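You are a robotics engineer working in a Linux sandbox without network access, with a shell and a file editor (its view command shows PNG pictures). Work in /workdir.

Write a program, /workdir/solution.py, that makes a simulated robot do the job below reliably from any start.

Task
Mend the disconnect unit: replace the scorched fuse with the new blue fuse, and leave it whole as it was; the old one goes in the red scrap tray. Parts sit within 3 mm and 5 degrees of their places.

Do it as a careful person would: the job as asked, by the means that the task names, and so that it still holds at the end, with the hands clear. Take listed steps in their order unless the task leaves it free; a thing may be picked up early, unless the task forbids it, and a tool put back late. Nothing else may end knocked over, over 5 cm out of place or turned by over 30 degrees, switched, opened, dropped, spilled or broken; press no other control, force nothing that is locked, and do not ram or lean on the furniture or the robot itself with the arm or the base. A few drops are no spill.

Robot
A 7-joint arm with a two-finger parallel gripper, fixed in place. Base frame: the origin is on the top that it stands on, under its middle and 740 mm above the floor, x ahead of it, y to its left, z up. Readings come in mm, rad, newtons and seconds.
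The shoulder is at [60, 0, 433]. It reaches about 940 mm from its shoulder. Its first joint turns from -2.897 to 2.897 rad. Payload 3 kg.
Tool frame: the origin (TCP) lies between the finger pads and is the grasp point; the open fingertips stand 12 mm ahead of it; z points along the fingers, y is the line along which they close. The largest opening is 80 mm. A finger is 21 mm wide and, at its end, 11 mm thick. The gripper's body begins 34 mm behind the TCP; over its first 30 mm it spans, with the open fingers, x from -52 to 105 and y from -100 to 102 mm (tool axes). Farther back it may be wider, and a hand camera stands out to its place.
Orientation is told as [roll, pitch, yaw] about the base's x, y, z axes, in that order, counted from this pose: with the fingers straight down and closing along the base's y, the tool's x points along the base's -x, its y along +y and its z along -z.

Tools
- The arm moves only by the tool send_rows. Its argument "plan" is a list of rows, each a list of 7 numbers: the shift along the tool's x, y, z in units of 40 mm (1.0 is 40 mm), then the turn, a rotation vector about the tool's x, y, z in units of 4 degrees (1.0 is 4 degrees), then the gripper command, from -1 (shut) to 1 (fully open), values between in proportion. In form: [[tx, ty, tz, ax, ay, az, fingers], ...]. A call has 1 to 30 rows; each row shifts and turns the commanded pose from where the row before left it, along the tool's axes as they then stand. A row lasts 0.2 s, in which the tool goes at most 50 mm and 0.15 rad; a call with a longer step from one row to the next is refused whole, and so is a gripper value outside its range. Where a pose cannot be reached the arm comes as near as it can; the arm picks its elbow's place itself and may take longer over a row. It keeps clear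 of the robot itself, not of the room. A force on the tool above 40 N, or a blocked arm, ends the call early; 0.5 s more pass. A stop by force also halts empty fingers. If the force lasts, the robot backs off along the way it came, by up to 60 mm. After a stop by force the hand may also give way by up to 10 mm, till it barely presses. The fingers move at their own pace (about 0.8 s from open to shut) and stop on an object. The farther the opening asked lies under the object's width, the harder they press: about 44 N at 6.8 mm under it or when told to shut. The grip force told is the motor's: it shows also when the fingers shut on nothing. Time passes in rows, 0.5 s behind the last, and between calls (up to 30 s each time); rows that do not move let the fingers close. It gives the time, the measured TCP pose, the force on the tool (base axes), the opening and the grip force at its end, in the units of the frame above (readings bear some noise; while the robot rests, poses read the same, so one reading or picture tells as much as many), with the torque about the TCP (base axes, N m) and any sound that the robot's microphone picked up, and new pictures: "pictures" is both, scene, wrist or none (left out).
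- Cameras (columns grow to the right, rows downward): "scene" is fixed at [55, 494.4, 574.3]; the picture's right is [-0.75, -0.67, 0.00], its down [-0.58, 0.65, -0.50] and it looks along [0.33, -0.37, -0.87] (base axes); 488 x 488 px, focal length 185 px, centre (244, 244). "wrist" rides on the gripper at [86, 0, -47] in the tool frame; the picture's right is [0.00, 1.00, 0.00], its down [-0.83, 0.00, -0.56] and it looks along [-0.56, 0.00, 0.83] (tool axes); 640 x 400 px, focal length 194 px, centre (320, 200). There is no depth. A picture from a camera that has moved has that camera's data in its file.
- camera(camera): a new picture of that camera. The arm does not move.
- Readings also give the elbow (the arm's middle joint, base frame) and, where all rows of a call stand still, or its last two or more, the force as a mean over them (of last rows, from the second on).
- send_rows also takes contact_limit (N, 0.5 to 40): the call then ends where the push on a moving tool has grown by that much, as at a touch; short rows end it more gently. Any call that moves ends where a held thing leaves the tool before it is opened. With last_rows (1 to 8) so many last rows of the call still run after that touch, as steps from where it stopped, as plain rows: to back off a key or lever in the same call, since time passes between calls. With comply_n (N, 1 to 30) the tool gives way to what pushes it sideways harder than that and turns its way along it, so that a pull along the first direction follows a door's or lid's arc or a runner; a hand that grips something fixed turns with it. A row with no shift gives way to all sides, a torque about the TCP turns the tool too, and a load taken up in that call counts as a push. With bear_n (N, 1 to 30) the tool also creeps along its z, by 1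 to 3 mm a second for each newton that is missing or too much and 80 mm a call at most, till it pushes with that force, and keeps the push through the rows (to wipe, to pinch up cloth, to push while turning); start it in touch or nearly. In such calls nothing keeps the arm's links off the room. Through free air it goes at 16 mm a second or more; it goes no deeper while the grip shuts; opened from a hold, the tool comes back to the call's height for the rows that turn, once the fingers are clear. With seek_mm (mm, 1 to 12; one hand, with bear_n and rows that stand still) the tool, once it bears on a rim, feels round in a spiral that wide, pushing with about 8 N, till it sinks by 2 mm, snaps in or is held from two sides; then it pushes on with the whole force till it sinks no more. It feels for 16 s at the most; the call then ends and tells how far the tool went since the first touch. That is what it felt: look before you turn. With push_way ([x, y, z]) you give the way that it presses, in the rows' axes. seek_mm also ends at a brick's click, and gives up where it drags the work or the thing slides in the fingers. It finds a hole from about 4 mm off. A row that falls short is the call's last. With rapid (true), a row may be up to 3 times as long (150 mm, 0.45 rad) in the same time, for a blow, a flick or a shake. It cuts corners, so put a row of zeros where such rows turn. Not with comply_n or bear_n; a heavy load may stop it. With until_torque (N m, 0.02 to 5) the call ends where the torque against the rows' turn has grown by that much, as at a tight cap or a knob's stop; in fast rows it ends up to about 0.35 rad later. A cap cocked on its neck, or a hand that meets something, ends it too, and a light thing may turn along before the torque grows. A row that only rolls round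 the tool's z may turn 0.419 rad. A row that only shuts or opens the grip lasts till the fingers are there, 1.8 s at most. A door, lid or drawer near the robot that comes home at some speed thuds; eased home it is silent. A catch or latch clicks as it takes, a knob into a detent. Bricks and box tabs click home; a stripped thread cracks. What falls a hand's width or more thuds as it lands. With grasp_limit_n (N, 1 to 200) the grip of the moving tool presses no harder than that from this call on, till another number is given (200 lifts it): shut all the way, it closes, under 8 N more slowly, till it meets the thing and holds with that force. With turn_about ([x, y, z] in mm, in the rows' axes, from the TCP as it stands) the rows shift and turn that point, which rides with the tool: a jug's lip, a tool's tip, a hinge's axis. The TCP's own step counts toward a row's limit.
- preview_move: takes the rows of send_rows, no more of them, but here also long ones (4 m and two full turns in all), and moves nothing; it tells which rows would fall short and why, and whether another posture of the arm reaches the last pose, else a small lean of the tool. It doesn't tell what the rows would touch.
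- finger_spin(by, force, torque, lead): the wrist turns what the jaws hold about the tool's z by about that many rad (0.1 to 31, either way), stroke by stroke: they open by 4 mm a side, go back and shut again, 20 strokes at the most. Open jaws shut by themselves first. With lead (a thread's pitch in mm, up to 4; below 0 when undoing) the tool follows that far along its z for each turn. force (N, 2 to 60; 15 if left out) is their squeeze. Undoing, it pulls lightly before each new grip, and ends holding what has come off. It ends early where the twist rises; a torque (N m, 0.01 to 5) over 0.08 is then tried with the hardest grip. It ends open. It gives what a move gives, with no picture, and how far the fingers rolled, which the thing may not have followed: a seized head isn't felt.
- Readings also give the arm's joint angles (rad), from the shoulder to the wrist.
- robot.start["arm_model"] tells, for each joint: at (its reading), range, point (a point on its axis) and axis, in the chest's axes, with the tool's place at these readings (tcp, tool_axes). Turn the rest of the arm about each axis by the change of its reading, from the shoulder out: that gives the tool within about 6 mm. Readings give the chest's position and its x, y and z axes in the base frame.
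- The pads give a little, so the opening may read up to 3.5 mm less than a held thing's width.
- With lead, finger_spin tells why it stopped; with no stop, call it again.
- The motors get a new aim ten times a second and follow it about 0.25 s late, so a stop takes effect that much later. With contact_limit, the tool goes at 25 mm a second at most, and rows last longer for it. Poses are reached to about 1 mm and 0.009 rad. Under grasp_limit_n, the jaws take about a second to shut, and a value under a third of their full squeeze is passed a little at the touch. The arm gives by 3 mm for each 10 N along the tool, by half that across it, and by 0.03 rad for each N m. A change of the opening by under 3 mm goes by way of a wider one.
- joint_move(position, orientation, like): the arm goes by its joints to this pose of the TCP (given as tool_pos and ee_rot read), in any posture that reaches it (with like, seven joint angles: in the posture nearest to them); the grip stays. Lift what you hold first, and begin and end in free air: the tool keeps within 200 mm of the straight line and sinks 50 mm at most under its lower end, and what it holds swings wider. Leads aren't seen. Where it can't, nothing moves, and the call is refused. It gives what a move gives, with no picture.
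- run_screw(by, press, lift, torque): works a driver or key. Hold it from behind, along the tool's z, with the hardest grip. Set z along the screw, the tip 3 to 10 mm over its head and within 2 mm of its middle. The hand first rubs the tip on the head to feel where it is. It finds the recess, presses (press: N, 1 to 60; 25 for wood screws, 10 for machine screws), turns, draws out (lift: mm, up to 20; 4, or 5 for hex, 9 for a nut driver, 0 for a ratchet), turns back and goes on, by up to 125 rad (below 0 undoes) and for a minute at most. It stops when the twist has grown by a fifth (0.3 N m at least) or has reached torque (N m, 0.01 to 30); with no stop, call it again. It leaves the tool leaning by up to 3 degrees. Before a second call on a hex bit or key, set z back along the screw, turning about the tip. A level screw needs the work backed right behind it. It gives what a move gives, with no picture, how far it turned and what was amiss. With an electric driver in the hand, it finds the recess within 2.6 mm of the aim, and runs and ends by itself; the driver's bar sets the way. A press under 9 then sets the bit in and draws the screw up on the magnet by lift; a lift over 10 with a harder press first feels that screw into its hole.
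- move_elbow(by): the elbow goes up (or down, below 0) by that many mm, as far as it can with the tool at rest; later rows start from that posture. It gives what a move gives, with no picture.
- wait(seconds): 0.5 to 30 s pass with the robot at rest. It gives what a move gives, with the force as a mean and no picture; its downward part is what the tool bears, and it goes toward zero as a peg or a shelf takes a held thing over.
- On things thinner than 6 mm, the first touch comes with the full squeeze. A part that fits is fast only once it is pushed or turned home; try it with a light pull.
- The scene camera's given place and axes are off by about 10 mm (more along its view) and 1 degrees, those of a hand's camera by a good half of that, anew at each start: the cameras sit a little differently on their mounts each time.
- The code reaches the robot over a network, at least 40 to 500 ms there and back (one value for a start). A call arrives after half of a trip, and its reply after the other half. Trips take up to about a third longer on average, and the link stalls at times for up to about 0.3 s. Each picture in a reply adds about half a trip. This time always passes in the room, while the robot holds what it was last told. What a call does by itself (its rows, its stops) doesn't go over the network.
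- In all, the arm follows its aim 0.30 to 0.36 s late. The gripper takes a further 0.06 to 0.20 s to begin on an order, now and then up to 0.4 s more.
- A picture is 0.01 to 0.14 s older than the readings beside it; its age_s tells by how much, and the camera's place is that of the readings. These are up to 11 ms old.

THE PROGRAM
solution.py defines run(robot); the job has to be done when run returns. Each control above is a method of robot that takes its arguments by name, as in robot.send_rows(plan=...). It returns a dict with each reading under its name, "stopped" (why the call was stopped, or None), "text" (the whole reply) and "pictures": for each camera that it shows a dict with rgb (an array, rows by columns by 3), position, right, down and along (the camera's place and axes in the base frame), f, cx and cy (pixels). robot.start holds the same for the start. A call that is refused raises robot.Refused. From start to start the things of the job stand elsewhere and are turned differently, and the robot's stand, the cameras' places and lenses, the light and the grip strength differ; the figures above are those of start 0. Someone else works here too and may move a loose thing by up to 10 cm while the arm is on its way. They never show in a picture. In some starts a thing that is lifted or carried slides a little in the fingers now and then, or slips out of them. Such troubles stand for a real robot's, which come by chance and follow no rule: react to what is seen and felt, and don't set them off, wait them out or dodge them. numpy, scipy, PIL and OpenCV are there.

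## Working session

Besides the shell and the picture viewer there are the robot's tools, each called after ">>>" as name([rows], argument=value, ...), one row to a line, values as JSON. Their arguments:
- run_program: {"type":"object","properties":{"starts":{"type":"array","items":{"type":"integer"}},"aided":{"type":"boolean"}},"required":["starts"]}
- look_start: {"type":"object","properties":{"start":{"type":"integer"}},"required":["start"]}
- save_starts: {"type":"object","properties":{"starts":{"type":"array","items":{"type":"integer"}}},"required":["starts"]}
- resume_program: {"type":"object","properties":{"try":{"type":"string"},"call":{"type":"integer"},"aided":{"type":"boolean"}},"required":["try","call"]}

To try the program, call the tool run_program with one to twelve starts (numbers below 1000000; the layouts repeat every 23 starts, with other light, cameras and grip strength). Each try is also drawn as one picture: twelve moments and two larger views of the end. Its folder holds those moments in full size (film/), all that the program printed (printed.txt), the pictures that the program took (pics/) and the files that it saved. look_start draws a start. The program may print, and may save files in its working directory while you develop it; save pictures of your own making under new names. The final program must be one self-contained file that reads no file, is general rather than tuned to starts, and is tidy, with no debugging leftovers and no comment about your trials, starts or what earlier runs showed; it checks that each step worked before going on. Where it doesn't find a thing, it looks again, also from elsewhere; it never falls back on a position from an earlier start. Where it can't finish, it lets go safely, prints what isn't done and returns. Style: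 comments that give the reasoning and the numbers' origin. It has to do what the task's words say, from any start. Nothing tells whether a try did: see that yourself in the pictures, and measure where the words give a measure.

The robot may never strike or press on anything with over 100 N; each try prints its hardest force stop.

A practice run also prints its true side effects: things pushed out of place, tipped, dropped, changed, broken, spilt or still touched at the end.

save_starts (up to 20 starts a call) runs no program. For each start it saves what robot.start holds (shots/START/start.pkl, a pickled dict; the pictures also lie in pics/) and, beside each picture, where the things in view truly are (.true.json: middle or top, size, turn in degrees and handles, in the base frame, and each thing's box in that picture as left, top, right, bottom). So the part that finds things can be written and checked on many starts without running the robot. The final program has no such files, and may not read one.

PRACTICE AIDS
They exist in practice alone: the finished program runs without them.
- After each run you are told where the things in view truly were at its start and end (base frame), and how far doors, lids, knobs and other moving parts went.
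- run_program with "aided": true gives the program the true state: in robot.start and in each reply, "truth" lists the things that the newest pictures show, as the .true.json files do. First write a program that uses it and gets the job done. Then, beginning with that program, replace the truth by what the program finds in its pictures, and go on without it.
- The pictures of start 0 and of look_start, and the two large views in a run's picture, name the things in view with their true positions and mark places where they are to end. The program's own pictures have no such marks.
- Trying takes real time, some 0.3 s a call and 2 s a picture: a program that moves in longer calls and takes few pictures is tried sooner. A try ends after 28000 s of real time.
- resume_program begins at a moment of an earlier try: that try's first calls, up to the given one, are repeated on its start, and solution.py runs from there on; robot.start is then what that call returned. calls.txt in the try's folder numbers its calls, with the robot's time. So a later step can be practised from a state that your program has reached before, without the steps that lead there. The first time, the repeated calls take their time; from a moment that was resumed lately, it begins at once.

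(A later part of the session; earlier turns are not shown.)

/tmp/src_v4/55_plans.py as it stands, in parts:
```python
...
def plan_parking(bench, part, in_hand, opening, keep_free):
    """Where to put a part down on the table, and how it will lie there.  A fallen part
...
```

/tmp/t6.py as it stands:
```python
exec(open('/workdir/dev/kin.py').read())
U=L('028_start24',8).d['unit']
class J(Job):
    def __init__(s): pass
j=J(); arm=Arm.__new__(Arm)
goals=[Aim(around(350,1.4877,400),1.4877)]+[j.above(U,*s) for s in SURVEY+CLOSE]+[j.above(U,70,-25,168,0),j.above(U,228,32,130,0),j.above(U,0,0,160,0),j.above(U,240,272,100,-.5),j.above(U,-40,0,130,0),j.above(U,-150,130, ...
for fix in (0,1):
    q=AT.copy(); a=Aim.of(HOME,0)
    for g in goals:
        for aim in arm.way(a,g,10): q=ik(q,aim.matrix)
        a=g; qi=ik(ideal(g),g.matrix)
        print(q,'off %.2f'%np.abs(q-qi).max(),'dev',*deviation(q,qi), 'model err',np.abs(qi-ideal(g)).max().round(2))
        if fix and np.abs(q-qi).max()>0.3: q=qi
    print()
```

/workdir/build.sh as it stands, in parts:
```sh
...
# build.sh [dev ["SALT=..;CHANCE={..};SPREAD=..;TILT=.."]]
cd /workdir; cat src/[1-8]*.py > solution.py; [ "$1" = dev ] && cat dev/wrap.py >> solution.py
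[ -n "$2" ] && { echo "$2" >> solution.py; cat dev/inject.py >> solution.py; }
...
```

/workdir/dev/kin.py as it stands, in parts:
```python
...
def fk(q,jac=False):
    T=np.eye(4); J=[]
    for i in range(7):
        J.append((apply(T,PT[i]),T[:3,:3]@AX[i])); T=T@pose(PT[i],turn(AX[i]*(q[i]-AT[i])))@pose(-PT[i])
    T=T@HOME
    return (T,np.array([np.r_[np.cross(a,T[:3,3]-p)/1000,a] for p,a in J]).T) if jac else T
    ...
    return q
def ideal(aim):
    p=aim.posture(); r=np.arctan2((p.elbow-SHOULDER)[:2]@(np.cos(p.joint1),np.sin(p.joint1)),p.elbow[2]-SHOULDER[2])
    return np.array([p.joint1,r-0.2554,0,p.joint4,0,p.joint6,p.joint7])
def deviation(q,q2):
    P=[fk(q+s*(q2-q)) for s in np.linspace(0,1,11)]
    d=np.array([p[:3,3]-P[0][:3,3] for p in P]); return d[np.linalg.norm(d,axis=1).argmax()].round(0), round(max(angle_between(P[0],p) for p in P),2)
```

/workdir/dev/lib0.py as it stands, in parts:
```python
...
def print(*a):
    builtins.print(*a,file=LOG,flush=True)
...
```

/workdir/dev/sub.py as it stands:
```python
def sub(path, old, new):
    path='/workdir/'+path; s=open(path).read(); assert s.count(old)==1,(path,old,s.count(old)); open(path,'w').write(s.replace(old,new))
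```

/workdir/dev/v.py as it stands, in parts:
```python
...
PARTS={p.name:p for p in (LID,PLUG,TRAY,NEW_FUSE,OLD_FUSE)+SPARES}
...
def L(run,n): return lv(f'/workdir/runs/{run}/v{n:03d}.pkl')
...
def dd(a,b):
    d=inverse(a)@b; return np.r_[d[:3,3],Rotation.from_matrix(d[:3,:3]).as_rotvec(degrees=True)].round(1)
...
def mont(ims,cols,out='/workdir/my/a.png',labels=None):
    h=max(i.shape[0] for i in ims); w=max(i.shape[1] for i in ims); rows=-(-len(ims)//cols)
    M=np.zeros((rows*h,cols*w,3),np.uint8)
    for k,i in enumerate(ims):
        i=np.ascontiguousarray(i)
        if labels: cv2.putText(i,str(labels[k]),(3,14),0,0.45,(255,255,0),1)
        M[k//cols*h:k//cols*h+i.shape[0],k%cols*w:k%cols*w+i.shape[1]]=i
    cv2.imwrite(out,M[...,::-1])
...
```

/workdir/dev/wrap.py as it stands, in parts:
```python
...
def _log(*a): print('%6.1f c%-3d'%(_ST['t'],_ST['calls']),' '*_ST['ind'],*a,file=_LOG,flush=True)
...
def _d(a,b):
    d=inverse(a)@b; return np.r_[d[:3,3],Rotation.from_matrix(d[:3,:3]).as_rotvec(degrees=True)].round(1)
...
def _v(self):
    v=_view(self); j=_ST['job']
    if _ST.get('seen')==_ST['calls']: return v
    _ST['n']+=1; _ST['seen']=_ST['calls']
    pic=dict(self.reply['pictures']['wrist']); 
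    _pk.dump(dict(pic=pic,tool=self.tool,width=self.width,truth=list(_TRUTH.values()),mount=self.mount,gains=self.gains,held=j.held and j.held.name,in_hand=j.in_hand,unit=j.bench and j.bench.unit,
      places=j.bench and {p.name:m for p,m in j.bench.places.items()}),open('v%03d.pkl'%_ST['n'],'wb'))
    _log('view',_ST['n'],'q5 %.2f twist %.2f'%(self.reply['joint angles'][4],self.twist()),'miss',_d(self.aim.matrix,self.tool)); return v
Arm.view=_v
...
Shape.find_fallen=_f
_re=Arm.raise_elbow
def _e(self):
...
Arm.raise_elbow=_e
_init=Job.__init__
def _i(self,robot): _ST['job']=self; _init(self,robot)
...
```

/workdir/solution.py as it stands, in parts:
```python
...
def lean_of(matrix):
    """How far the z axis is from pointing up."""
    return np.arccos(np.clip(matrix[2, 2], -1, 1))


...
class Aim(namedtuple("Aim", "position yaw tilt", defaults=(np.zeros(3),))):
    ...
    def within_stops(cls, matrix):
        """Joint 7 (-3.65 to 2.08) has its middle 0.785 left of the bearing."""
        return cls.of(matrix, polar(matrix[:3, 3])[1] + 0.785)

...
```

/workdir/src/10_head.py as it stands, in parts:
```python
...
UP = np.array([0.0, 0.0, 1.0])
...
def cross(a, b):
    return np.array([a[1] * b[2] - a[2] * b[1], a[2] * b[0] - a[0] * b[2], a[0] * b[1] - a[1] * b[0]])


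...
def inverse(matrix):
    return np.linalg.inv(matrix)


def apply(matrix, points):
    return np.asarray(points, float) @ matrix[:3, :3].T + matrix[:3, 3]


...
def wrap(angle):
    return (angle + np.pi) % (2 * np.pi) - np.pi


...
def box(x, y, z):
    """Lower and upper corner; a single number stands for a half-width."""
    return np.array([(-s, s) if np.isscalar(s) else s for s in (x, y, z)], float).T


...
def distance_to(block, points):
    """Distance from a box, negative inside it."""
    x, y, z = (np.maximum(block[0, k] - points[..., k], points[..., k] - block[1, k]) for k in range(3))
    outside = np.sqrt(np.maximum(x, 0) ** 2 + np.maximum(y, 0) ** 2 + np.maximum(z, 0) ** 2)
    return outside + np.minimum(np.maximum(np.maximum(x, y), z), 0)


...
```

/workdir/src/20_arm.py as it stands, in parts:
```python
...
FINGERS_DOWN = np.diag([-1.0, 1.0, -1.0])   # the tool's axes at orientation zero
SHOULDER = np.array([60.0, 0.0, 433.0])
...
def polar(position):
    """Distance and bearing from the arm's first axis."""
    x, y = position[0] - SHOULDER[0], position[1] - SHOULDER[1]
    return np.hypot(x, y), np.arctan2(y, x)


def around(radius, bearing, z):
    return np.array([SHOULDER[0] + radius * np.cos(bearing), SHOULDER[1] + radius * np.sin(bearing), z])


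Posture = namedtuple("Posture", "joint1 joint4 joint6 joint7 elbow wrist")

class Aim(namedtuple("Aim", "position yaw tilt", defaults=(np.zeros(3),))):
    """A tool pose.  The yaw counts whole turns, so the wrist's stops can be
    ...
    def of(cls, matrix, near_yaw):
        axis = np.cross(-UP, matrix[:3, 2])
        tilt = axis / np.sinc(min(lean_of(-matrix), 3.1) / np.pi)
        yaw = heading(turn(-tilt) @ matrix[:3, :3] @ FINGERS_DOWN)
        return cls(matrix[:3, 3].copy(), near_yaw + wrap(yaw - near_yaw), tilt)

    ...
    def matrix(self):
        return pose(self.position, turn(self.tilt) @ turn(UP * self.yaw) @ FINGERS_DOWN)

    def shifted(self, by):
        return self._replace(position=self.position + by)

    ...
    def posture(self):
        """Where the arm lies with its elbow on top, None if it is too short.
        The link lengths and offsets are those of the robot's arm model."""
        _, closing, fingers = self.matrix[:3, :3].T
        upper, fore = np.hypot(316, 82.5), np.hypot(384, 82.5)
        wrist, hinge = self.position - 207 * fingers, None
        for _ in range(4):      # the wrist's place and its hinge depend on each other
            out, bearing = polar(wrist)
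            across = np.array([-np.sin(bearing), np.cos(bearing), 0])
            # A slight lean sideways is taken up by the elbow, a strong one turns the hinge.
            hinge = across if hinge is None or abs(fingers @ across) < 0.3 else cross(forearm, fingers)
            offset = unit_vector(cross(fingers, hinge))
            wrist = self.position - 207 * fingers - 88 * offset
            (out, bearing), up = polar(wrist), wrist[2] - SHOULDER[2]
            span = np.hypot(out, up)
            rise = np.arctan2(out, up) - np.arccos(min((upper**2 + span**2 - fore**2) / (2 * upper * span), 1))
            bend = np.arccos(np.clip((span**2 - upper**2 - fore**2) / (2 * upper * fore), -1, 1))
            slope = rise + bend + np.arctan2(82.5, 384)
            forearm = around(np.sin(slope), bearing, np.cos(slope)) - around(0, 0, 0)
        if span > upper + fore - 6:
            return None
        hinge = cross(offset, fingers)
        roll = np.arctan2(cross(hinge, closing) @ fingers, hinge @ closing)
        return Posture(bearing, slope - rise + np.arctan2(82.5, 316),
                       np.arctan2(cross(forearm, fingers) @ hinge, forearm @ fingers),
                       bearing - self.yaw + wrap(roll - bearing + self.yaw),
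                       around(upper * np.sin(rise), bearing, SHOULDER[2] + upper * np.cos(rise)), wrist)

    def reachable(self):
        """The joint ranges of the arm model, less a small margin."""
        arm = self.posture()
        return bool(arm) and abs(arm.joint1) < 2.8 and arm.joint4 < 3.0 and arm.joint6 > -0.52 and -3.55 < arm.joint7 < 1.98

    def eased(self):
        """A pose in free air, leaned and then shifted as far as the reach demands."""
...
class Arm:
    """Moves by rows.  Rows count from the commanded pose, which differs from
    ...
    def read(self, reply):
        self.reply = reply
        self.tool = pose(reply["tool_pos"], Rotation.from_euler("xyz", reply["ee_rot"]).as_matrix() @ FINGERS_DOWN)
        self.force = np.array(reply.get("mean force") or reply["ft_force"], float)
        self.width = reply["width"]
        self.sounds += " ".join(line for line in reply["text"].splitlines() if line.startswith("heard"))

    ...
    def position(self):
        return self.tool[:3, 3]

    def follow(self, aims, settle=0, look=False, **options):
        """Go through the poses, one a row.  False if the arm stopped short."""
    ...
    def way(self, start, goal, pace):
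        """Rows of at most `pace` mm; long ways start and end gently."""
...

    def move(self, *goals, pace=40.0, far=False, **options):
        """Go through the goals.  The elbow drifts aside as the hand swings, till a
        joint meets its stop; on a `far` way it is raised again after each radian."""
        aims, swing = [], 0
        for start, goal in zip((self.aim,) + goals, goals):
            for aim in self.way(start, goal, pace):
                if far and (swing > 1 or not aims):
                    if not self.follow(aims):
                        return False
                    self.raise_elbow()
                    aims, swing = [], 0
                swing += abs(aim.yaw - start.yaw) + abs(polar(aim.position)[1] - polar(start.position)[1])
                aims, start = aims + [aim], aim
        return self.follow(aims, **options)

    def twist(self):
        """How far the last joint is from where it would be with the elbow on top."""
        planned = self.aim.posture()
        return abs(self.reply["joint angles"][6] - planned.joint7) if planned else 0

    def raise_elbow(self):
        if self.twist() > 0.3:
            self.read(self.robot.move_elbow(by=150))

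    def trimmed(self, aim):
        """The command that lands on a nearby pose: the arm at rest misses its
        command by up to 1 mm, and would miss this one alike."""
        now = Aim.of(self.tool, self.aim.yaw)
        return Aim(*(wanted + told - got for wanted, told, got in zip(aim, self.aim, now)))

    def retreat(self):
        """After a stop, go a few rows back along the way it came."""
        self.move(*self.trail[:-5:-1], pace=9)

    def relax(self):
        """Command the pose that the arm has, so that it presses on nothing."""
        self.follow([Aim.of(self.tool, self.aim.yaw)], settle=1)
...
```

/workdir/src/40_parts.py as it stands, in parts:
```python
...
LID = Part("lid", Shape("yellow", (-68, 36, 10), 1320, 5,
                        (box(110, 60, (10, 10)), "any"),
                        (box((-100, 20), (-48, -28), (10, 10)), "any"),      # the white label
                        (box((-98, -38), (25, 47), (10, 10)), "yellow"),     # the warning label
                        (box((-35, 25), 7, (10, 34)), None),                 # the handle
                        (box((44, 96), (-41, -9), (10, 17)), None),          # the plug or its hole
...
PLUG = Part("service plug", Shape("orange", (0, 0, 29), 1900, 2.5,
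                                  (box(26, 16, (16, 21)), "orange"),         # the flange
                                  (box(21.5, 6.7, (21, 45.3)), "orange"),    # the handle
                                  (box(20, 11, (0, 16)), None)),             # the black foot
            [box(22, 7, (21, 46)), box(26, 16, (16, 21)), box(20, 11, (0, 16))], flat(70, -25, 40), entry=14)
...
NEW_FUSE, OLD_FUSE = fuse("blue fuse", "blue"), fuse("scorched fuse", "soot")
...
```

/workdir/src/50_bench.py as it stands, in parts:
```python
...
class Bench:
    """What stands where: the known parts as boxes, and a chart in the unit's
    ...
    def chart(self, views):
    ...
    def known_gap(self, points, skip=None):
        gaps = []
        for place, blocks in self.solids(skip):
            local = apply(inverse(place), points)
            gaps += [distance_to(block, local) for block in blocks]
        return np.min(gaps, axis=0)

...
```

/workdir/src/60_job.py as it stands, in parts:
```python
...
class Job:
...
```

```bash
cd /workdir && cat > /tmp/ed.py <<'E'
exec(open('/workdir/dev/sub.py').read())
sub('src/20_arm.py','Posture = namedtuple("Posture", "joint1 joint4 joint6 joint7 elbow wrist")',
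 '''# The joint angles hold for a hand that does not lean `sideways`; all but 3 and 5 also for one that does.
Posture = namedtuple("Posture", "joints elbow wrist sideways")
# The joint ranges of the arm model, less a small margin.
STOPS = np.array([(-2.8, -1.7, -2.8, 0.1, -2.8, -0.52, -3.55), (2.8, 1.7, 2.8, 3.0, 2.8, 3.05, 1.98)])''')
sub('src/20_arm.py','''        return Posture(bearing, slope - rise + np.arctan2(82.5, 316),
                       np.arctan2(cross(forearm, fingers) @ hinge, forearm @ fingers),
                       bearing - self.yaw + wrap(roll - bearing + self.yaw),
                       around(upper * np.sin(rise), bearing, SHOULDER[2] + upper * np.cos(rise)), wrist)

    def reachable(self):
        """The joint ranges of the arm model, less a small margin."""
        arm = self.posture()
        return bool(arm) and abs(arm.joint1) < 2.8 and arm.joint4 < 3.0 and arm.joint6 > -0.52 and -3.55 < arm.joint7 < 1.98
''','''        joint2 = rise - np.arctan2(82.5, 316)
        joint6 = np.arctan2(cross(forearm, fingers) @ hinge, forearm @ fingers)
        joint7 = bearing - self.yaw + wrap(roll - bearing + self.yaw)
        elbow = around(upper * np.sin(rise), bearing, SHOULDER[2] + upper * np.cos(rise))
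        return Posture(np.array([bearing, joint2, 0, slope - joint2, 0, joint6, joint7]), elbow, wrist, abs(fingers @ across))

    def reachable(self):
        arm = self.posture()
        return bool(arm) and (STOPS[0] < arm.joints).all() and (arm.joints < STOPS[1]).all()
''')
s=open('/workdir/src/20_arm.py').read()
a=s.index('    def move(self, *goals'); b=s.index('    def trimmed(')
s=s[:a]+'''    def move(self, *goals, pace=40.0, far=False, **options):
        """Go through the goals.  As the hand swings, the elbow drifts aside till a joint
        meets its stop, so a `far` way through free air is broken to straighten the arm."""
        aims, swing = [], 0
        for start, goal in zip((self.aim,) + goals, goals):
            for aim in self.way(start, goal, pace):
                if far and swing > 0.8:
                    if not (self.follow(aims) and self.straighten()):
                        return False
                    aims, swing = [], 0
                swing += abs(aim.yaw - start.yaw) + abs(polar(aim.position)[1] - polar(start.position)[1])
                aims, start = aims + [aim], aim
        return self.follow(aims, **options) and (not far or self.straighten())

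    def drift(self):
        """How far the joints are from the posture with the elbow on top."""
        arm = self.aim.posture()
        return np.abs(self.reply["joint angles"] - arm.joints).max() if arm and arm.sideways < 0.05 else 0

    def straighten(self):
        """Bring the elbow back on top.  By the arm model the tool would dip by 30 mm times
        the square of the drift on the way; aiming four times that higher keeps it from dipping."""
        here, drift = self.aim, self.drift()
        raised = here.shifted(UP * min(120 * drift**2, 150)).eased()
        if drift < 0.35 or not raised.reachable():
            return True
        orientation = Rotation.from_matrix(raised.matrix[:3, :3] @ FINGERS_DOWN).as_euler("xyz")
        try:
            self.read(self.robot.joint_move(position=raised.position.tolist(), orientation=orientation.tolist(),
                                            like=raised.posture().joints.tolist()))
        except self.robot.Refused:
            return True
        self.aim, self.trail = Aim.of(self.tool, raised.yaw) if self.reply["stopped"] else raised, [here]
        return not self.reply["stopped"] and self.move(here, pace=25, settle=2)

'''+s[b:]
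open('/workdir/src/20_arm.py','w').write(s)
sub('dev/wrap.py',"'q5 %.2f twist %.2f'%(self.reply['joint angles'][4],self.twist()),","'drift %.2f'%self.drift(),")
s=open('/workdir/dev/wrap.py').read()
a=s.index('_re=Arm.raise_elbow'); b=s.index('_init=Job.__init__')
s=s[:a]+'''_re=Arm.straighten
def _e(self):
    t=self.drift(); q=np.array(self.reply['joint angles']); t0=_ST['t']; r=_re(self)
    if t>0.35: _log('straighten %.2f -> %.2f'%(t,self.drift()),r,'%.1fs'%(_ST['t']-t0),q,_d(self.aim.matrix,self.tool))
    return r
Arm.straighten=_e
'''+s[b:]
open('/workdir/dev/wrap.py','w').write(s)
s=open('/workdir/dev/kin.py').read()
a=s.index('def ideal'); b=s.index('def deviation'); open('/workdir/dev/kin.py','w').write(s[:a]+'def ideal(aim): return aim.posture().joints\n'+s[b:])
E
python /tmp/ed.py && OMP_NUM_THREADS=1 python /tmp/t6.py | head -5; grep -n "joint[1467]" src/*.py dev/*.py | grep -v "src/20"; ./build.sh dev
```

```text
[ 1.62 -0.59 -0.13  2.72 -0.09  1.01  0.07] off 0.14 dev [ 0. -0.  0.] 0.0 model err 0.0
[ 1.51 -0.2  -1.02  2.5  -0.24  0.76 -1.67] off 1.02 dev [ 3. -0. 12.] 0.03 model err 0.0
[ 1.45  0.53 -0.81  1.82  0.45  0.99 -1.9 ] off 0.81 dev [ -3.  -7. -24.] 0.05 model err 0.0
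[ 2.45  0.26 -1.72  2.42  0.37  0.79 -0.33] off 1.73 dev [-14.  -9. -53.] 0.13 model err 0.0
[ 1.3   0.43 -0.52  2.52  0.71  0.32 -2.21] off 0.71 dev [-2. -6. -8.] 0.03 model err 0.0
1553 solution.py
```

>>> run_program(starts=[24,35,28,41], aided=true)

```text
start 24: the program ran to its end; ended at 351 s after 133 calls; force stops 0; side effects: none; picture: runs/029_start24/film.png
truly, at the start (base frame, mm): blue fuse middle [374.0, 443.0, 15.0], turned -98.0 degrees; grey lid middle [431.0, 247.0, 61.0], turned 45.0 degrees; orange service plug middle [499.0, 279.0, 63.0], turned 45.0 degrees; red scrap tray top [244.0, 239.0, 4.0], turned 46.0 degrees; leaflet middle [83.0, 431.0, 133.0], turned 40.0 degrees
truly, at the end (base frame, mm): grey lid middle [431.0, 247.0, 61.0], turned 45.0 degrees; orange service plug middle [499.0, 279.0, 63.0], turned 45.0 degrees; scorched fuse middle [245.0, 238.0, 19.0], turned -134.0 degrees; red scrap tray top [244.0, 239.0, 4.0], turned 46.0 degrees; yellow fuse middle [636.0, 382.0, 15.0], turned 45.0 degrees; green fuse middle [523.0, 495.0, 15.0], turned 45.0 degrees; red scrap tray middle [244.0, 239.0, 18.0], turned 46.0 degrees

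start 35: the program ran to its end; ended at 676 s after 182 calls; force stops 0; side effects: none; picture: runs/029_start35/film.png
truly, at the start (base frame, mm): blue fuse middle [448.0, 408.0, 15.0], turned -97.0 degrees; grey lid middle [431.0, 247.0, 61.0], turned 45.0 degrees; orange service plug middle [499.0, 279.0, 63.0], turned 45.0 degrees; red scrap tray top [274.0, 298.0, 4.0], turned 36.0 degrees
truly, at the end (base frame, mm): blue fuse middle [403.0, 219.0, 31.0], turned -135.0 degrees; grey lid middle [-24.0, 349.0, 17.0], turned 30.0 degrees; orange service plug middle [571.0, 432.0, 23.0], turned 45.0 degrees; scorched fuse middle [274.0, 299.0, 19.0], turned 36.0 degrees; red scrap tray top [274.0, 298.0, 4.0], turned 36.0 degrees; red scrap tray middle [274.0, 298.0, 18.0], turned 36.0 degrees; green fuse middle [523.0, 495.0, 15.0], turned 45.0 degrees; leaflet middle [247.0, 600.0, 133.0], turned 57.0 degrees; yellow fuse middle [636.0, 382.0, 15.0], turned 45.0 degrees
The arm was stopped on its way; trying again.
There is no free way for the arm; trying again.
The lid is nowhere to be seen; trying again.
Stopped: the lid is nowhere to be seen.  Not done: put the lid back; put the service plug back.

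start 28: the program ran to its end; ended at 418 s after 163 calls; force stops 0; side effects: none; picture: runs/029_start28/film.png
truly, at the start (base frame, mm): blue fuse middle [329.0, 545.0, 15.0], turned -66.0 degrees; grey lid middle [361.0, 318.0, 61.0], turned 45.0 degrees; orange service plug middle [428.0, 350.0, 63.0], turned 45.0 degrees; red scrap tray top [240.0, 432.0, 4.0], turned 39.0 degrees; leaflet middle [117.0, 614.0, 133.0], turned 34.0 degrees; red scrap tray middle [240.0, 432.0, 18.0], turned 39.0 degrees; green fuse middle [453.0, 566.0, 15.0], turned 45.0 degrees; yellow fuse middle [566.0, 453.0, 15.0], turned 45.0 degrees
truly, at the end (base frame, mm): grey lid middle [361.0, 318.0, 61.0], turned 45.0 degrees; orange service plug middle [482.0, 485.0, 23.0], turned 45.0 degrees; scorched fuse middle [240.0, 431.0, 19.0], turned 39.0 degrees; red scrap tray top [240.0, 432.0, 4.0], turned 39.0 degrees; red scrap tray middle [240.0, 432.0, 18.0], turned 39.0 degrees; yellow fuse middle [566.0, 453.0, 15.0], turned 45.0 degrees; green fuse middle [453.0, 566.0, 15.0], turned 45.0 degrees; leaflet middle [117.0, 614.0, 133.0], turned 34.0 degrees
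The arm was stopped on its way; trying again.
The arm was stopped on its way; trying again.
The arm was stopped on its way; trying again.
The arm was stopped on its way; trying again.
The arm was stopped on its way; trying again.
The arm was stopped on its way; trying again.
The arm was stopped on its way; trying again.
The arm was stopped on its way; trying again.
The arm was stopped on its way; trying again.
The arm was stopped on its way; trying again.
The arm was stopped on its way; trying again.
Stopped: the arm was stopped on its way.  Not done: put the service plug back.

start 41: the program ran to its end; ended at 377 s after 144 calls; force stops 0; side effects: none; picture: runs/029_start41/film.png
truly, at the start (base frame, mm): blue fuse middle [332.0, 727.0, 15.0], turned 147.0 degrees; grey lid middle [330.0, 380.0, 61.0], turned 90.0 degrees; orange service plug middle [355.0, 450.0, 63.0], turned 90.0 degrees; red scrap tray top [162.0, 349.0, 4.0], turned 94.0 degrees; leaflet middle [-33.0, 460.0, 133.0], turned 86.0 degrees; red scrap tray middle [162.0, 349.0, 18.0], turned 94.0 degrees; green fuse middle [220.0, 620.0, 15.0], turned 90.0 degrees
truly, at the end (base frame, mm): grey lid middle [330.0, 380.0, 61.0], turned 90.0 degrees; orange service plug middle [355.0, 450.0, 63.0], turned 90.0 degrees; scorched fuse middle [162.0, 348.0, 19.0], turned 94.0 degrees; red scrap tray top [162.0, 349.0, 4.0], turned 94.0 degrees; yellow fuse middle [380.0, 620.0, 15.0], turned 90.0 degrees; green fuse middle [220.0, 620.0, 15.0], turned 90.0 degrees; red scrap tray middle [162.0, 349.0, 18.0], turned 94.0 degrees; leaflet middle [-33.0, 460.0, 133.0], turned 86.0 degrees
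```

```bash
cd /workdir && for s in 24 41 35 28; do echo == $s; grep -n "straighten\|!\|EXC" runs/029_start$s/log.txt | grep -v "changed by\|heard" | cut -c1-230 | head -24; done
```

```text
== 24
3:  16.5 c6      straighten 0.55 -> 0.02 True 4.2s [ 1.54 -0.41 -0.55  2.63 -0.27  0.88 -0.72] [-0.3 -0.1  0.5 -0.1 -0.1  0.1]
8:  44.7 c16     straighten 0.36 -> 0.02 True 3.3s [ 0.99  0.33 -0.3   2.56  0.35  0.29 -1.21] [-0.2 -0.  -0.3 -0.1 -0.   0.1]
53: 166.9 c56     straighten 0.35 -> 0.36 True 3.2s [ 0.48  0.06  0.32  2.92 -0.11  0.21 -2.33] [-0.3 -0.   0.2  0.  -0.1  0.1]
54: 173.9 c59     straighten 0.47 -> 0.03 True 4.2s [ 0.44  0.03  0.45  2.98 -0.09  0.19 -2.98] [-0.5  0.7  0.3 -0.2 -0.1  0.2]
67: 199.7 c70       straighten 0.36 -> 0.06 True 3.3s [ 1.08  0.36 -0.07  2.71  0.36  0.07 -2.47] [-0.   0.1 -0.1 -0.1  0.1 -0.2]
68: 207.7 c74       straighten 0.40 -> 0.03 True 3.3s [ 1.26  0.6  -0.26  2.2   0.4   0.39 -0.84] [ 0.4 -0.2 -0.1 -0.2  0.1  0.3]
== 41
3:  20.4 c8      straighten 0.39 -> 0.03 True 3.6s [ 1.31 -0.   -0.39  2.39 -0.01  0.76 -2.22] [ 0.3  1.   1.   0.  -0.2  0. ]
37: 119.7 c38     straighten 0.61 -> 0.03 True 4.1s [ 0.99  0.47 -0.11  2.61  0.61  0.09 -0.61] [ 0.4  0.5  0.2  0.1  0.  -0.1]
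38: 126.8 c42     straighten 0.35 -> 0.14 True 3.1s [ 0.47  0.4   0.11  2.86  0.35 -0.13  0.22] [ 0.2 -0.1  0.4 -0.1 -0.1 -0.2]
48: 152.1 c53       straighten 0.37 -> 0.02 True 3.2s [ 0.64  0.39  0.18  2.56 -0.37  0.21 -0.39] [-0.3 -0.1  0.7 -0.   0.3  0.2]
107: 279.0 c101      straighten 0.37 -> 0.08 True 3.2s [ 0.68  0.26 -0.04  2.86  0.37  0.02  0.05] [-0.3 -0.5 -0.2 -0.2  0.2 -0.1]
118: 303.6 c111    straighten 0.38 -> 0.04 True 3.2s [ 0.69  0.48  0.12  2.52 -0.38  0.15 -0.18] [-0.6  0.5  0.8  0.   0.2 -0.1]
== 35
1:   8.8 c4    straighten 0.44 -> 0.01 True 3.7s [ 0.25 -0.64 -0.43  2.71 -0.29  1.05  0.23] [0.8 0.4 0.6 0.  0.  0.2]
37: 120.8 c37     ! None ["out of reach, approached as far as the arm can: row 18 (row 18: the arm would meet the robot's body; short by 23.0 mm and 0.0 rad)"] F [ 0.   0.  -1.8] w 13.7 z 208.4
38: 124.1 c38     EXC Mishap('the arm was stopped on its way')
40: 128.2 c39     straighten 0.80 -> 0.80 True 0.0s [ 1.99  0.43  0.01  2.71  0.8  -0.    0.68] [-1.5  2.1  0.1 -0.1 -0.   0.3]
51: 151.9 c48       straighten 1.06 -> 0.07 True 5.8s [ 2.13 -0.29 -1.06  2.75 -0.46  0.59  0.81] [-0.2  0.3 -0.5  0.2 -0.   0. ]
91: 232.8 c79       EXC Trouble('there is no free way for the arm')
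92: 232.8 c79     EXC Trouble('there is no free way for the arm')
120: 314.9 c97     straighten 0.36 -> 0.02 True 3.3s [ 0.38 -0.36  0.36  2.75  0.18  0.73 -0.2 ] [ 0.7 -0.3  0.3  0.1 -0.2  0. ]
167: 452.9 c129    straighten 0.40 -> 0.00 True 3.2s [ 0.35 -0.33  0.4   2.72  0.19  0.74 -2.53] [ 0.2 -0.3 -0.3  0.  -0.1  0.1]
178: 490.8 c138    straighten 0.39 -> 0.04 True 3.2s [ 0.23 -0.08  0.39  2.47  0.04  0.74 -0.98] [-0.7  0.3  0.1  0.   0.2 -0.3]
195: 541.1 c151    straighten 0.37 -> 0.05 True 3.2s [ 0.36 -0.36  0.37  2.75  0.19  0.74 -0.21] [ 0.2 -0.7 -0.7  0.   0.  -0.1]
== 28
3:  14.6 c6      straighten 0.39 -> 0.00 True 3.4s [ 1.33 -0.41 -0.39  2.66 -0.2   0.87 -0.66] [-0.1 -0.1  0.6 -0.1  0.1  0.2]
8:  44.6 c16     straighten 0.45 -> 0.02 True 3.7s [ 1.27  0.28 -0.39  2.58  0.34  0.32 -0.22] [ 0.7 -0.7  0.8  0.2  0.1 -0. ]
22:  94.3 c25     straighten 0.38 -> 0.06 True 3.1s [ 0.45 -0.17  0.38  2.57  0.09  0.73 -0.04] [-0.5 -0.  -0.7  0.1 -0.1 -0.2]
30: 114.3 c33     straighten 0.39 -> 0.06 True 3.1s [ 0.91  0.6   0.35  2.08 -0.39  0.53 -0.77] [-0.6  0.8  0.3  0.1  0.2 -0. ]
37: 140.2 c40       straighten 0.36 -> 0.01 True 3.4s [ 1.12  0.41 -0.32  2.35  0.31  0.42 -0.25] [-0.   0.2 -0.3  0.3 -0.  -0. ]
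59: 198.7 c62     straighten 0.57 -> 0.09 True 4.1s [ 1.71  0.4   0.13  2.83  0.57 -0.1   1.24] [-0.5 -0.1  0.9 -0.2  0.2 -0. ]
68: 224.4 c73       straighten 0.36 -> 0.06 True 3.2s [ 0.59  0.34  0.14  2.68 -0.36  0.13  0.3 ] [ 0.7  0.1 -0.3 -0.   0.1  0.2]
87: 270.1 c90       straighten 0.41 -> 0.04 True 3.4s [ 0.8   0.74  0.3   1.94 -0.41  0.52 -0.61] [-0.7 -0.3 -0.1 -0.2 -0.1 -0.1]
98: 295.3 c100    straighten 0.43 -> 0.02 True 3.4s [ 0.95  0.46 -0.05  2.63  0.43  0.05 -0.3 ] [ 0.7 -1.  -0.3 -0.   0.2 -0. ]
110: 321.4 c112      straighten 0.44 -> 0.08 True 3.3s [ 1.87  0.25 -0.03  2.88  0.44  0.02  1.4 ] [-1.3  0.3  0.9 -0.1  0.2  0.1]
121: 342.9 c119    straighten 2.08 -> 2.08 True 0.0s [ 0.77  0.73  0.68  2.27  2.07 -0.51 -1.21] [ 1.   0.1 -0.5  0.1 -0.1  0.3]
122: 345.8 c120    straighten 2.37 -> 2.37 True 0.0s [ 0.41  0.81  0.59  2.02  2.3  -0.58 -2.31] [-1.7 -0.8 -1.7  0.1  0.   0.4]
123: 347.6 c121    straighten 2.40 -> 2.40 True 0.0s [ 0.41  0.81  0.58  2.01  2.33 -0.57 -2.38] [-1.5 -0.4 -1.2  0.1 -0.  -0.1]
136: 376.6 c136      ! None ['out of reach, approached as far as the arm can: row 1 (row 1: joint 5, 6 at its end (1 is at the shoulder); short by 10.0 mm and 0.0 rad)'] F [-0.2  0.6  0.6] w 31.7 z 161.2
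137: 378.4 c137      EXC Mishap('the arm was stopped on its way')
138: 378.4 c137    EXC Mishap('the arm was stopped on its way')
141: 379.9 c138      ! None ['out of reach, approached as far as the arm can: row 2 (row 2: joint 5, 6 at its end (1 is at the shoulder); short by 9.0 mm and 0.017 rad)'] F [ 0.  -0.6  0.1] w 31.7 z 168.3
142: 382.1 c139      EXC Mishap('the arm was stopped on its way')
143: 382.1 c139    EXC Mishap('the arm was stopped on its way')
146: 383.3 c140      ! None ['out of reach, approached as far as the arm can: row 1 (row 1: joint 5, 6 at its end (1 is at the shoulder); short by 9.0 mm and 0.0 rad)'] F [ 0.3  0.3 -0.3] w 31.7 z 161.2
147: 385.2 c141      EXC Mishap('the arm was stopped on its way')
148: 385.2 c141    EXC Mishap('the arm was stopped on its way')
151: 386.7 c142      ! None ['out of reach, approached as far as the arm can: row 2 (row 2: joint 5, 6 at its end (1 is at the shoulder); short by 21.0 mm and 0.0 rad)'] F [-0.3  0.5  0.8] w 31.7 z 163.8
152: 388.8 c143      EXC Mishap('the arm was stopped on its way')
```

```bash
cd /workdir && sed -n 108,122p runs/029_start28/calls.txt | cut -c1-400; sed -n 104,125p runs/029_start28/log.txt | cut -c1-200
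```

```text
108 313.6 s send_rows
109 315.9 s send_rows
110 318.1 s send_rows
111 319.9 s joint_move
112 321.4 s send_rows
113 322.9 s send_rows
114 327.0 s send_rows
115 332.3 s send_rows
116 334.8 s send_rows
117 336.9 s send_rows
118 339.7 s send_rows
119 342.9 s send_rows
120 345.8 s send_rows
121 347.6 s send_rows
122 349.8 s send_rows
 305.6 c104      -> True short [-0.1  0.1 -0.2] F [ 0.86  0.32 -3.19]
 305.6 c104    release
 313.6 c108    view 27 drift 0.01 miss [-0.2  1.1 -0.9 -0.   0.  -0. ]
 313.6 c108    there 151 of 167
 313.6 c108  take lid
 313.6 c108    approach lid
 321.4 c112      straighten 0.44 -> 0.08 True 3.3s [ 1.87  0.25 -0.03  2.88  0.44  0.02  1.4 ] [-1.3  0.3  0.9 -0.1  0.2  0.1]
 322.9 c113      sight lid
 322.9 c113        view 28 drift 0.08 miss [-1.2  0.3  1.4 -0.   0.2  0.1]
 322.9 c113        -> True [-240.3  248.3    0.     0.     0.   -44.9] truth-est [-0.2  0.7  0. ] yaw -0.2
 327.0 c114      view 29 drift 0.09 miss [-0.1 -0.   0.5 -0.1  0.2  0.1]
 327.0 c114      there 155 of 159
 327.0 c114      -> cost 1 w 14.0 spare 18 roll 0 tool in part [-5.  0. 26.  0.  0. -0.]
 339.7 c118    check_hold
 339.7 c118      view 30 drift 1.87 miss [ 0.3 -0.8 -0.3  0.1  0.1 -0.1]
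 339.7 c118      -> True hold [ 4.7  0.  -0.9 -0.  -0.1  0. ] truth-est [ 0.5  0.5 -0.2] yaw -0.4 w 13.4 T (array([-5.2,  0.5, 10.1]), 0)
 339.7 c118  seat
 342.9 c119    straighten 2.08 -> 2.08 True 0.0s [ 0.77  0.73  0.68  2.27  2.07 -0.51 -1.21] [ 1.   0.1 -0.5  0.1 -0.1  0.3]
 345.8 c120    straighten 2.37 -> 2.37 True 0.0s [ 0.41  0.81  0.59  2.02  2.3  -0.58 -2.31] [-1.7 -0.8 -1.7  0.1  0.   0.4]
 347.6 c121    straighten 2.40 -> 2.40 True 0.0s [ 0.41  0.81  0.58  2.01  2.33 -0.57 -2.38] [-1.5 -0.4 -1.2  0.1 -0.  -0.1]
 349.8 c122    check_hold
 349.8 c122      view 31 drift 2.38 miss [-1.3 -1.3 -0.5  0.1 -0.  -0.1]
```

```bash
cd /workdir && cat > dev/benches.py <<'E'
exec(open('/workdir/dev/v.py').read())
def runs_of(layout):
    return [r.split('/')[-1] for r in sorted(glob.glob('/workdir/runs/*_start*')) if int(r.split('start')[-1])%23==layout and os.path.exists(r+'/v012.pkl') and '013'<=r.split('/')[-1] and r.split('/')[-1][:3] not in ('018','019','020','021','022','025','026','027')]
def latest(s): return [r for r in runs_of(s%23) if s<23 or r.endswith(f'start{s}')][-1]
def bench_of(run):
    n=next(k for k in range(1,30) if L(run,k).d['unit'] is not None)
    v7=L(run,n); views=[L(run,k) for k in (n-5,n-4,n-3)]
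    for v in views: v.arm.mount=v7.arm.mount
    b=Bench(v7.d['unit']); b.places={PARTS[k]:m for k,m in v7.d['places'].items()}
    if PLUG not in b.places: b.places[PLUG]=b.unit@PLUG.seat
    b.chart(views); return b,views
E
cat > dev/maps.py <<'E'
exec(open('/workdir/dev/benches.py').read())
import time
ims=[];S=list(map(int,sys.argv[1:])) or range(23)
for s in S:
    b,views=bench_of(latest(s)); cells=apply(b.unit,b.GRID); t=time.time()
    im=np.zeros(cells.shape[:2]+(3,),np.uint8); im[b.bare_within>0]=(190,180,150)
    r=polar(np.moveaxis(cells,-1,0))[0]
    im[b.leaflet_within==0]=(120,120,255); im[b.known_gap(cells+UP*3)<0]=(60,60,60); im[b.strange_within==0]=(255,0,255)
    for R in (270,420,770): im[np.abs(r-R)<2.5]=(0,160,0)
    keep=[(b.places[NEW_FUSE],box(45,45,50))] if NEW_FUSE in b.places else []
    try:
        aim,ly=plan_parking(b,LID,LID.usual_hold,32,keep); im[distance_to(LID.body[1],apply(inverse(ly),cells+UP*3))<0]=(255,255,0)
        a2,l2=plan_parking(b,PLUG,PLUG.usual_hold,32,keep+[(ly,box(120,70,50))]); im[distance_to(PLUG.body[1],apply(inverse(l2),cells+UP*18))<0]=(255,120,0)
        print(s,'lid',dd(b.unit,ly)[[0,1,5]].round(),'r,b',np.round(polar(aim.position),2),'q6 %.2f'%aim.posture().joints[5],'plug',dd(b.unit,l2)[[0,1,5]].round(),'q6 %.2f'%a2.posture().joints[5],'%.1fs'%(time.time()-t))
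    except Trouble as e: print(s,e)
    ims.append(np.ascontiguousarray(im.transpose(1,0,2)[::-1]))
mont(ims,5,labels=S)
E
OMP_NUM_THREADS=1 python dev/maps.py
```

```text
0 lid [192. 224.  30.] r,b [592.18   1.83] q6 0.34 plug [312.  20.   0.] q6 0.61 1.2s
1 lid [240. 272. -30.] r,b [702.02   1.05] q6 0.63 plug [204.  32.  -0.] q6 0.48 1.1s
2 lid [216. 212.  15.] r,b [665.23   0.97] q6 0.52 plug [156.  80.  15.] q6 0.36 1.1s
3 lid [120. 188.  15.] r,b [600.13   1.6 ] q6 0.36 plug [-204.  -16.    0.] q6 -0.24 1.0s
4 lid [-288.  -28.   -0.] r,b [270.45  -0.6 ] q6 -0.44 plug [204.  32.  -0.] q6 0.33 1.1s
5 lid [-240.  248.  -45.] r,b [326.27   1.71] q6 -0.28 plug [204.  32.   0.] q6 0.48 1.1s
6 lid [276. 224.   0.] r,b [669.4    0.91] q6 0.54 plug [204.  32.   0.] q6 0.38 1.1s
7 lid [-216.  -28.  -90.] r,b [276.99   0.14] q6 -0.42 plug [204.  32.   0.] q6 0.49 1.0s
8 lid [-228.  -16.  -90.] r,b [292.1    0.01] q6 -0.37 plug [204.  32.   0.] q6 0.52 1.1s
9 lid [-276.  -40.   15.] r,b [292.8    0.77] q6 -0.37 plug [ 96. 128.   0.] q6 0.32 1.0s
10 lid [264. 212.  15.] r,b [749.8    1.69] q6 0.81 plug [ 84. 128.   0.] q6 0.29 1.1s
11 lid [276. 224.  -0.] r,b [613.3    0.76] q6 0.39 plug [204.  32.  -0.] q6 0.32 1.1s
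12 lid [-252.  392.  -15.] r,b [356.44   1.81] q6 -0.20 plug [228.  32.  -0.] q6 0.54 1.0s
13 lid [-228.  -16.  -90.] r,b [329.31  -0.1 ] q6 -0.27 plug [120. 128.  -0.] q6 0.30 1.1s
14 lid [-228.  -16.  -90.] r,b [328.84  -0.09] q6 -0.27 plug [132. 128.  -0.] q6 0.33 1.1s
15 lid [144. 200.  -0.] r,b [531.93   0.81] q6 0.20 plug [204.  32.  -0.] q6 0.40 1.1s
16 lid [-228.   -4.  -90.] r,b [340.41   0.64] q6 -0.24 plug [156. 164.  30.] q6 0.36 1.2s
17 lid [384. 164. -45.] r,b [704.1   -0.02] q6 0.64 plug [ 72. 128.  -0.] q6 -0.08 1.1s
18 lid [-228.  -16.  -90.] r,b [324.01   0.49] q6 -0.28 plug [204.  32.  -0.] q6 0.45 1.1s
19 lid [180. 188.  15.] r,b [576.27   0.96] q6 0.30 plug [204.  32.  -0.] q6 0.36 1.0s
20 lid [-288.  -16.   -0.] r,b [344.62   0.59] q6 -0.23 plug [192.  20.  -0.] q6 0.69 1.1s
21 lid [ 72. 128.   0.] r,b [472.58   0.55] q6 0.07 plug [252.  32.   0.] q6 0.55 1.1s
22 lid [-228.  272.  -15.] r,b [352.9    1.72] q6 -0.21 plug [204.  32.  -0.] q6 0.48 1.1s
```

View /workdir/my/a.png

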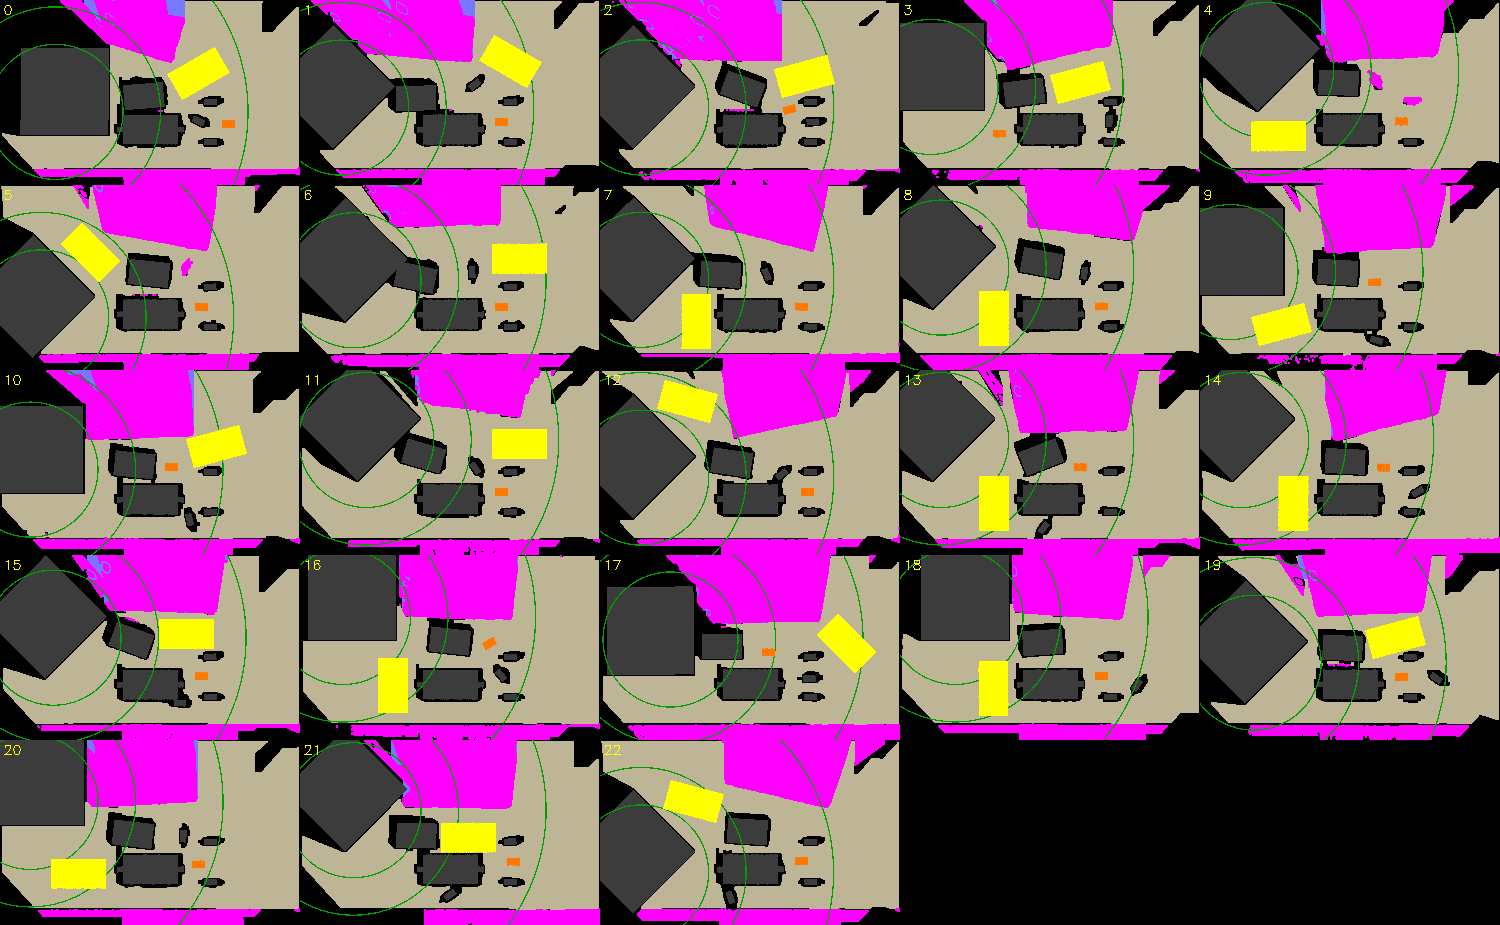

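```bash
cd /workdir && cat > /tmp/t7.py <<'E'
exec(open('/workdir/dev/kin.py').read())
for q in ([0.77,0.73,0.68,2.27,2.07,-0.51,-1.21],[0.41,0.81,0.59,2.02,2.3,-0.58,-2.31],[1.99,0.43,0.01,2.71,0.8,0,0.68]):
    q=np.array(q); T=fk(q); a=Aim.within_stops(T); print('at',np.round(polar(a.position),2),a.position,a.tilt,'ideal',ideal(a))
    for dz in (0,75,150,250):
        g=a.shifted(UP*dz).eased(); q2=ideal(g)
        P=np.array([fk(q+s*(q2-q))[:3,3] for s in np.linspace(0,1,11)])-a.position
        L_=[np.degrees(lean_of(-fk(q+s*(q2-q)))) for s in np.linspace(0,1,11)]
        print('  ',dz,'min z %.0f'%P[:,2].min(),'side %.0f'%np.linalg.norm(P[:,:2],axis=1).max(),'lean %.0f'%max(L_))
E
OMP_NUM_THREADS=1 python /tmp/t7.py; cat runs/027_start28/printed.txt | cut -c1-250| tail -20; tail -40 runs/027_start28/solution.py
```

```text
at [382.23   1.26] [176.32 364.1  102.34] [-0.   -0.01  0.  ] ideal [1.27 0.41 0.   2.71 0.   0.03 0.87]
   0 min z -6 side 76 lean 13
   75 min z 0 side 87 lean 16
   150 min z 0 side 104 lean 20
   250 min z 0 side 134 lean 26
at [431.42   0.83] [352.06 317.53 101.58] [-0.01 -0.    0.  ] ideal [0.83 0.46 0.   2.55 0.   0.13 0.06]
   0 min z -4 side 100 lean 19
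   75 min z 0 side 110 lean 22
   150 min z 0 side 126 lean 26
   250 min z 0 side 155 lean 32
at [356.96   1.83] [-29.87 345.47  94.82] [-0.  0.  0.] ideal [ 1.82  0.41  0.    2.77  0.   -0.04  1.3 ]
   0 min z -0 side 7 lean 0
   75 min z 0 side 10 lean 2
   150 min z 0 side 25 lean 5
   250 min z 0 side 50 lean 9
start t 169.7 [ 1.96  0.41  0.01  2.73  1.19 -0.    0.78] z 97.6 miss [0. 0. 0.] ["joints allow a turn about the tool's z of: [1.396, -6.283]"]
20 t 173.0 [ 1.84  0.66  0.12  2.46  1.91 -0.08  0.03] z 44.8 miss [-0.   0.6 -1.2] ["joints allow a turn about the tool's z of: [3.142, -2.793]"]
-4 t 176.3 [ 1.92  0.7   0.05  2.43  1.97 -0.03 -0.02] z 31.9 miss [0.2 0.  9.9] ["joints allow a turn about the tool's z of: [2.618, -1.047]"]
relax t 177.7 [ 1.86  0.67  0.1   2.46  1.92 -0.07  0.02] z 41.5 miss [1.2 1.  9.6] ["joints allow a turn about the tool's z of: [2.793, -2.443]"]
up t 182.5 [ 1.1   0.55  0.81  2.5   2.1  -0.46 -0.32] z 138.9 miss [2.8 0.4 8.9] ["joints allow a turn about the tool's z of: [3.142, -3.491]"]
b t 185.2 [ 1.09  0.51  0.34  2.1   2.84 -0.57 -2.33] z 186.2 miss [0. 0. 0.] ['out of reach, approached as far as the arm can: row 9 (row 9: joint 5, 6 at its end (1 is at the shoulder); short by 28.0 mm and 0.122 rad)', "joints allow a turn about t
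0 before [0. 0. 0.] 2.85 after [-0.1 -0.1  0. ] 2.85 1.2
1 before [0. 0. 0.] 2.85 after [0. 0. 0.] 2.85 1.2
2 before [0. 0. 0.] 2.87 after [-0.1 -0.1 -0.1] 2.87 1.3
3 before [0. 0. 0.] 2.84 after [ 0.  -0.1  0. ] 2.84 1.3
4 before [0. 0. 0.] 2.87 after [-0.1  0.   0. ] 2.87 1.2
5 before [0. 0. 0.] 2.83 after [-0.1  0.1  0. ] 2.83 1.2
6 before [0. 0. 0.] 2.87 after [ 0.1  0.  -0.1] 2.87 1.2
7 before [0. 0. 0.] 2.85 after [0. 0. 0.] 2.85 1.3
8 before [0. 0. 0.] 2.88 after [0.  0.  0.1] 2.88 1.2
9 before [0. 0. 0.] 2.87 after [-0.2  0.1 -0.1] 2.87 1.2
        except (Trouble, Mishap):
            if self.held:
                arm.move(arm.aim.at_height(15), pace=5, contact_limit=4)
                self.release()
        arm.move(arm.aim.at_height(max(arm.aim.position[2], 250)).eased())


def run(robot):
    job = Job(robot)
    steps = [("find the unit", job.find_unit),
             ("find the blue fuse", job.search, NEW_FUSE),
             ("pull the service plug", job.shift, PLUG, job.park, job.is_parked),
             ("take the lid off", job.shift, LID, job.park, job.is_parked),
             ("scrap the scorched fuse", job.shift, OLD_FUSE, job.scrap, job.is_scrapped),
             ("fit the blue fuse", job.shift, NEW_FUSE, job.seat, job.is_seated),
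             ("put the lid back", job.shift, LID, job.seat, job.is_seated),
             ("put the service plug back", job.shift, PLUG, job.seat, job.is_seated)]
    try:
        while steps:
            _, action, *arguments = steps[0]
            action(*arguments)
            steps.pop(0)
    except (Trouble, Mishap, robot.Refused) as trouble:
        print(f"Stopped: {trouble}.  Not done: {'; '.join(step[0] for step in steps)}.")
    job.withdraw()

def run(robot):
    np.set_printoptions(precision=2,suppress=True,linewidth=200)
    arm=Arm(robot); arm.opening=0; arm.aim=Aim.within_stops(arm.tool)
    known=('time','tool_pos','ee_rot','ft_force','moment','width','grasp_force','joint angles','elbow','chest','mean force')
    def show(tag):
        print(tag,'t %.1f'%arm.reply['time'],np.array(arm.reply['joint angles']),'z %.1f'%arm.position[2],'miss',arm.position-arm.aim.position,[l[:260] for l in arm.reply['text'].splitlines() if not l.startswith(known)])
    show('start'); a=arm.aim.at_height(26)
    arm.move(a.shifted(UP*20),pace=12,contact_limit=6); show('20')
    arm.move(a.shifted(-UP*4),pace=2,contact_limit=3); show('-4')
    arm.relax(); show('relax'); arm.fingers(32); arm.move(a.at_height(130)); show('up')
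    b=Aim(around(450,1.2,200),1.2); arm.move(b,settle=2); show('b')
    for k in range(10):
        arm.move(b._replace(yaw=1.2+(k%2-0.5)*1.6),settle=2); m=arm.position-arm.aim.position; q=arm.reply['joint angles'][4]; t=arm.reply['time']
        arm.read(robot.move_elbow(by=150)); print(k,'before',m,round(q,2),'after',arm.position-arm.aim.position,round(arm.reply['joint angles'][4],2),round(arm.reply['time']-t,1))
```

```bash
cd /workdir && cat src/[1-8]*.py > solution.py && cat >> solution.py <<'E'

def run(robot):
    np.set_printoptions(precision=2,suppress=True,linewidth=200)
    arm=Arm(robot); arm.opening=0; arm.aim=Aim.within_stops(arm.tool)
    print(arm.reply['joint angles'],arm.position,arm.drift())
    for dz in (150,100,50,0,250):
        g=arm.aim.shifted(UP*dz)
        o=Rotation.from_matrix(g.matrix[:3, :3] @ FINGERS_DOWN).as_euler("xyz")
        try:
            r=robot.joint_move(position=g.position.tolist(),orientation=o.tolist(),like=g.posture().joints.tolist()); print(dz,r['text']); break
        except robot.Refused as e: print(dz,'refused',e)
E
```

```text
(no output)
```

>>> resume_program(try="029_start28", call=121, aided=true)

```text
start 28: the program ran to its end; ended at 343 s after 5 calls; force stops 0; side effects: du lid is still touched; picture: runs/030_start28/film.png
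truly, at the start (base frame, mm): blue fuse middle [329.0, 545.0, 15.0], turned -66.0 degrees; grey lid middle [361.0, 318.0, 61.0], turned 45.0 degrees; orange service plug middle [428.0, 350.0, 63.0], turned 45.0 degrees; red scrap tray top [240.0, 432.0, 4.0], turned 39.0 degrees; leaflet middle [117.0, 614.0, 133.0], turned 34.0 degrees; red scrap tray middle [240.0, 432.0, 18.0], turned 39.0 degrees; green fuse middle [453.0, 566.0, 15.0], turned 45.0 degrees; yellow fuse middle [566.0, 453.0, 15.0], turned 45.0 degrees
truly, at the end (base frame, mm): grey lid middle [362.0, 319.0, 92.0], turned 45.0 degrees; orange service plug middle [483.0, 486.0, 23.0], turned 45.0 degrees; scorched fuse middle [241.0, 431.0, 19.0], turned 39.0 degrees; red scrap tray top [240.0, 432.0, 4.0], turned 39.0 degrees; red scrap tray middle [240.0, 432.0, 18.0], turned 39.0 degrees; yellow fuse middle [566.0, 453.0, 15.0], turned 45.0 degrees; green fuse middle [453.0, 566.0, 15.0], turned 45.0 degrees; leaflet middle [117.0, 614.0, 133.0], turned 34.0 degrees
[0.386, 0.815, 0.599, 2.011, 2.3, -0.581, -2.353] [359.2 315.9 102. ] 2.378517224152861
150 refused it found no way there; nothing moved
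100 refused it found no way there; nothing moved
50 refused it found no way there; nothing moved
0 refused it found no way there; nothing moved
250 refused it found no way there; nothing moved
```

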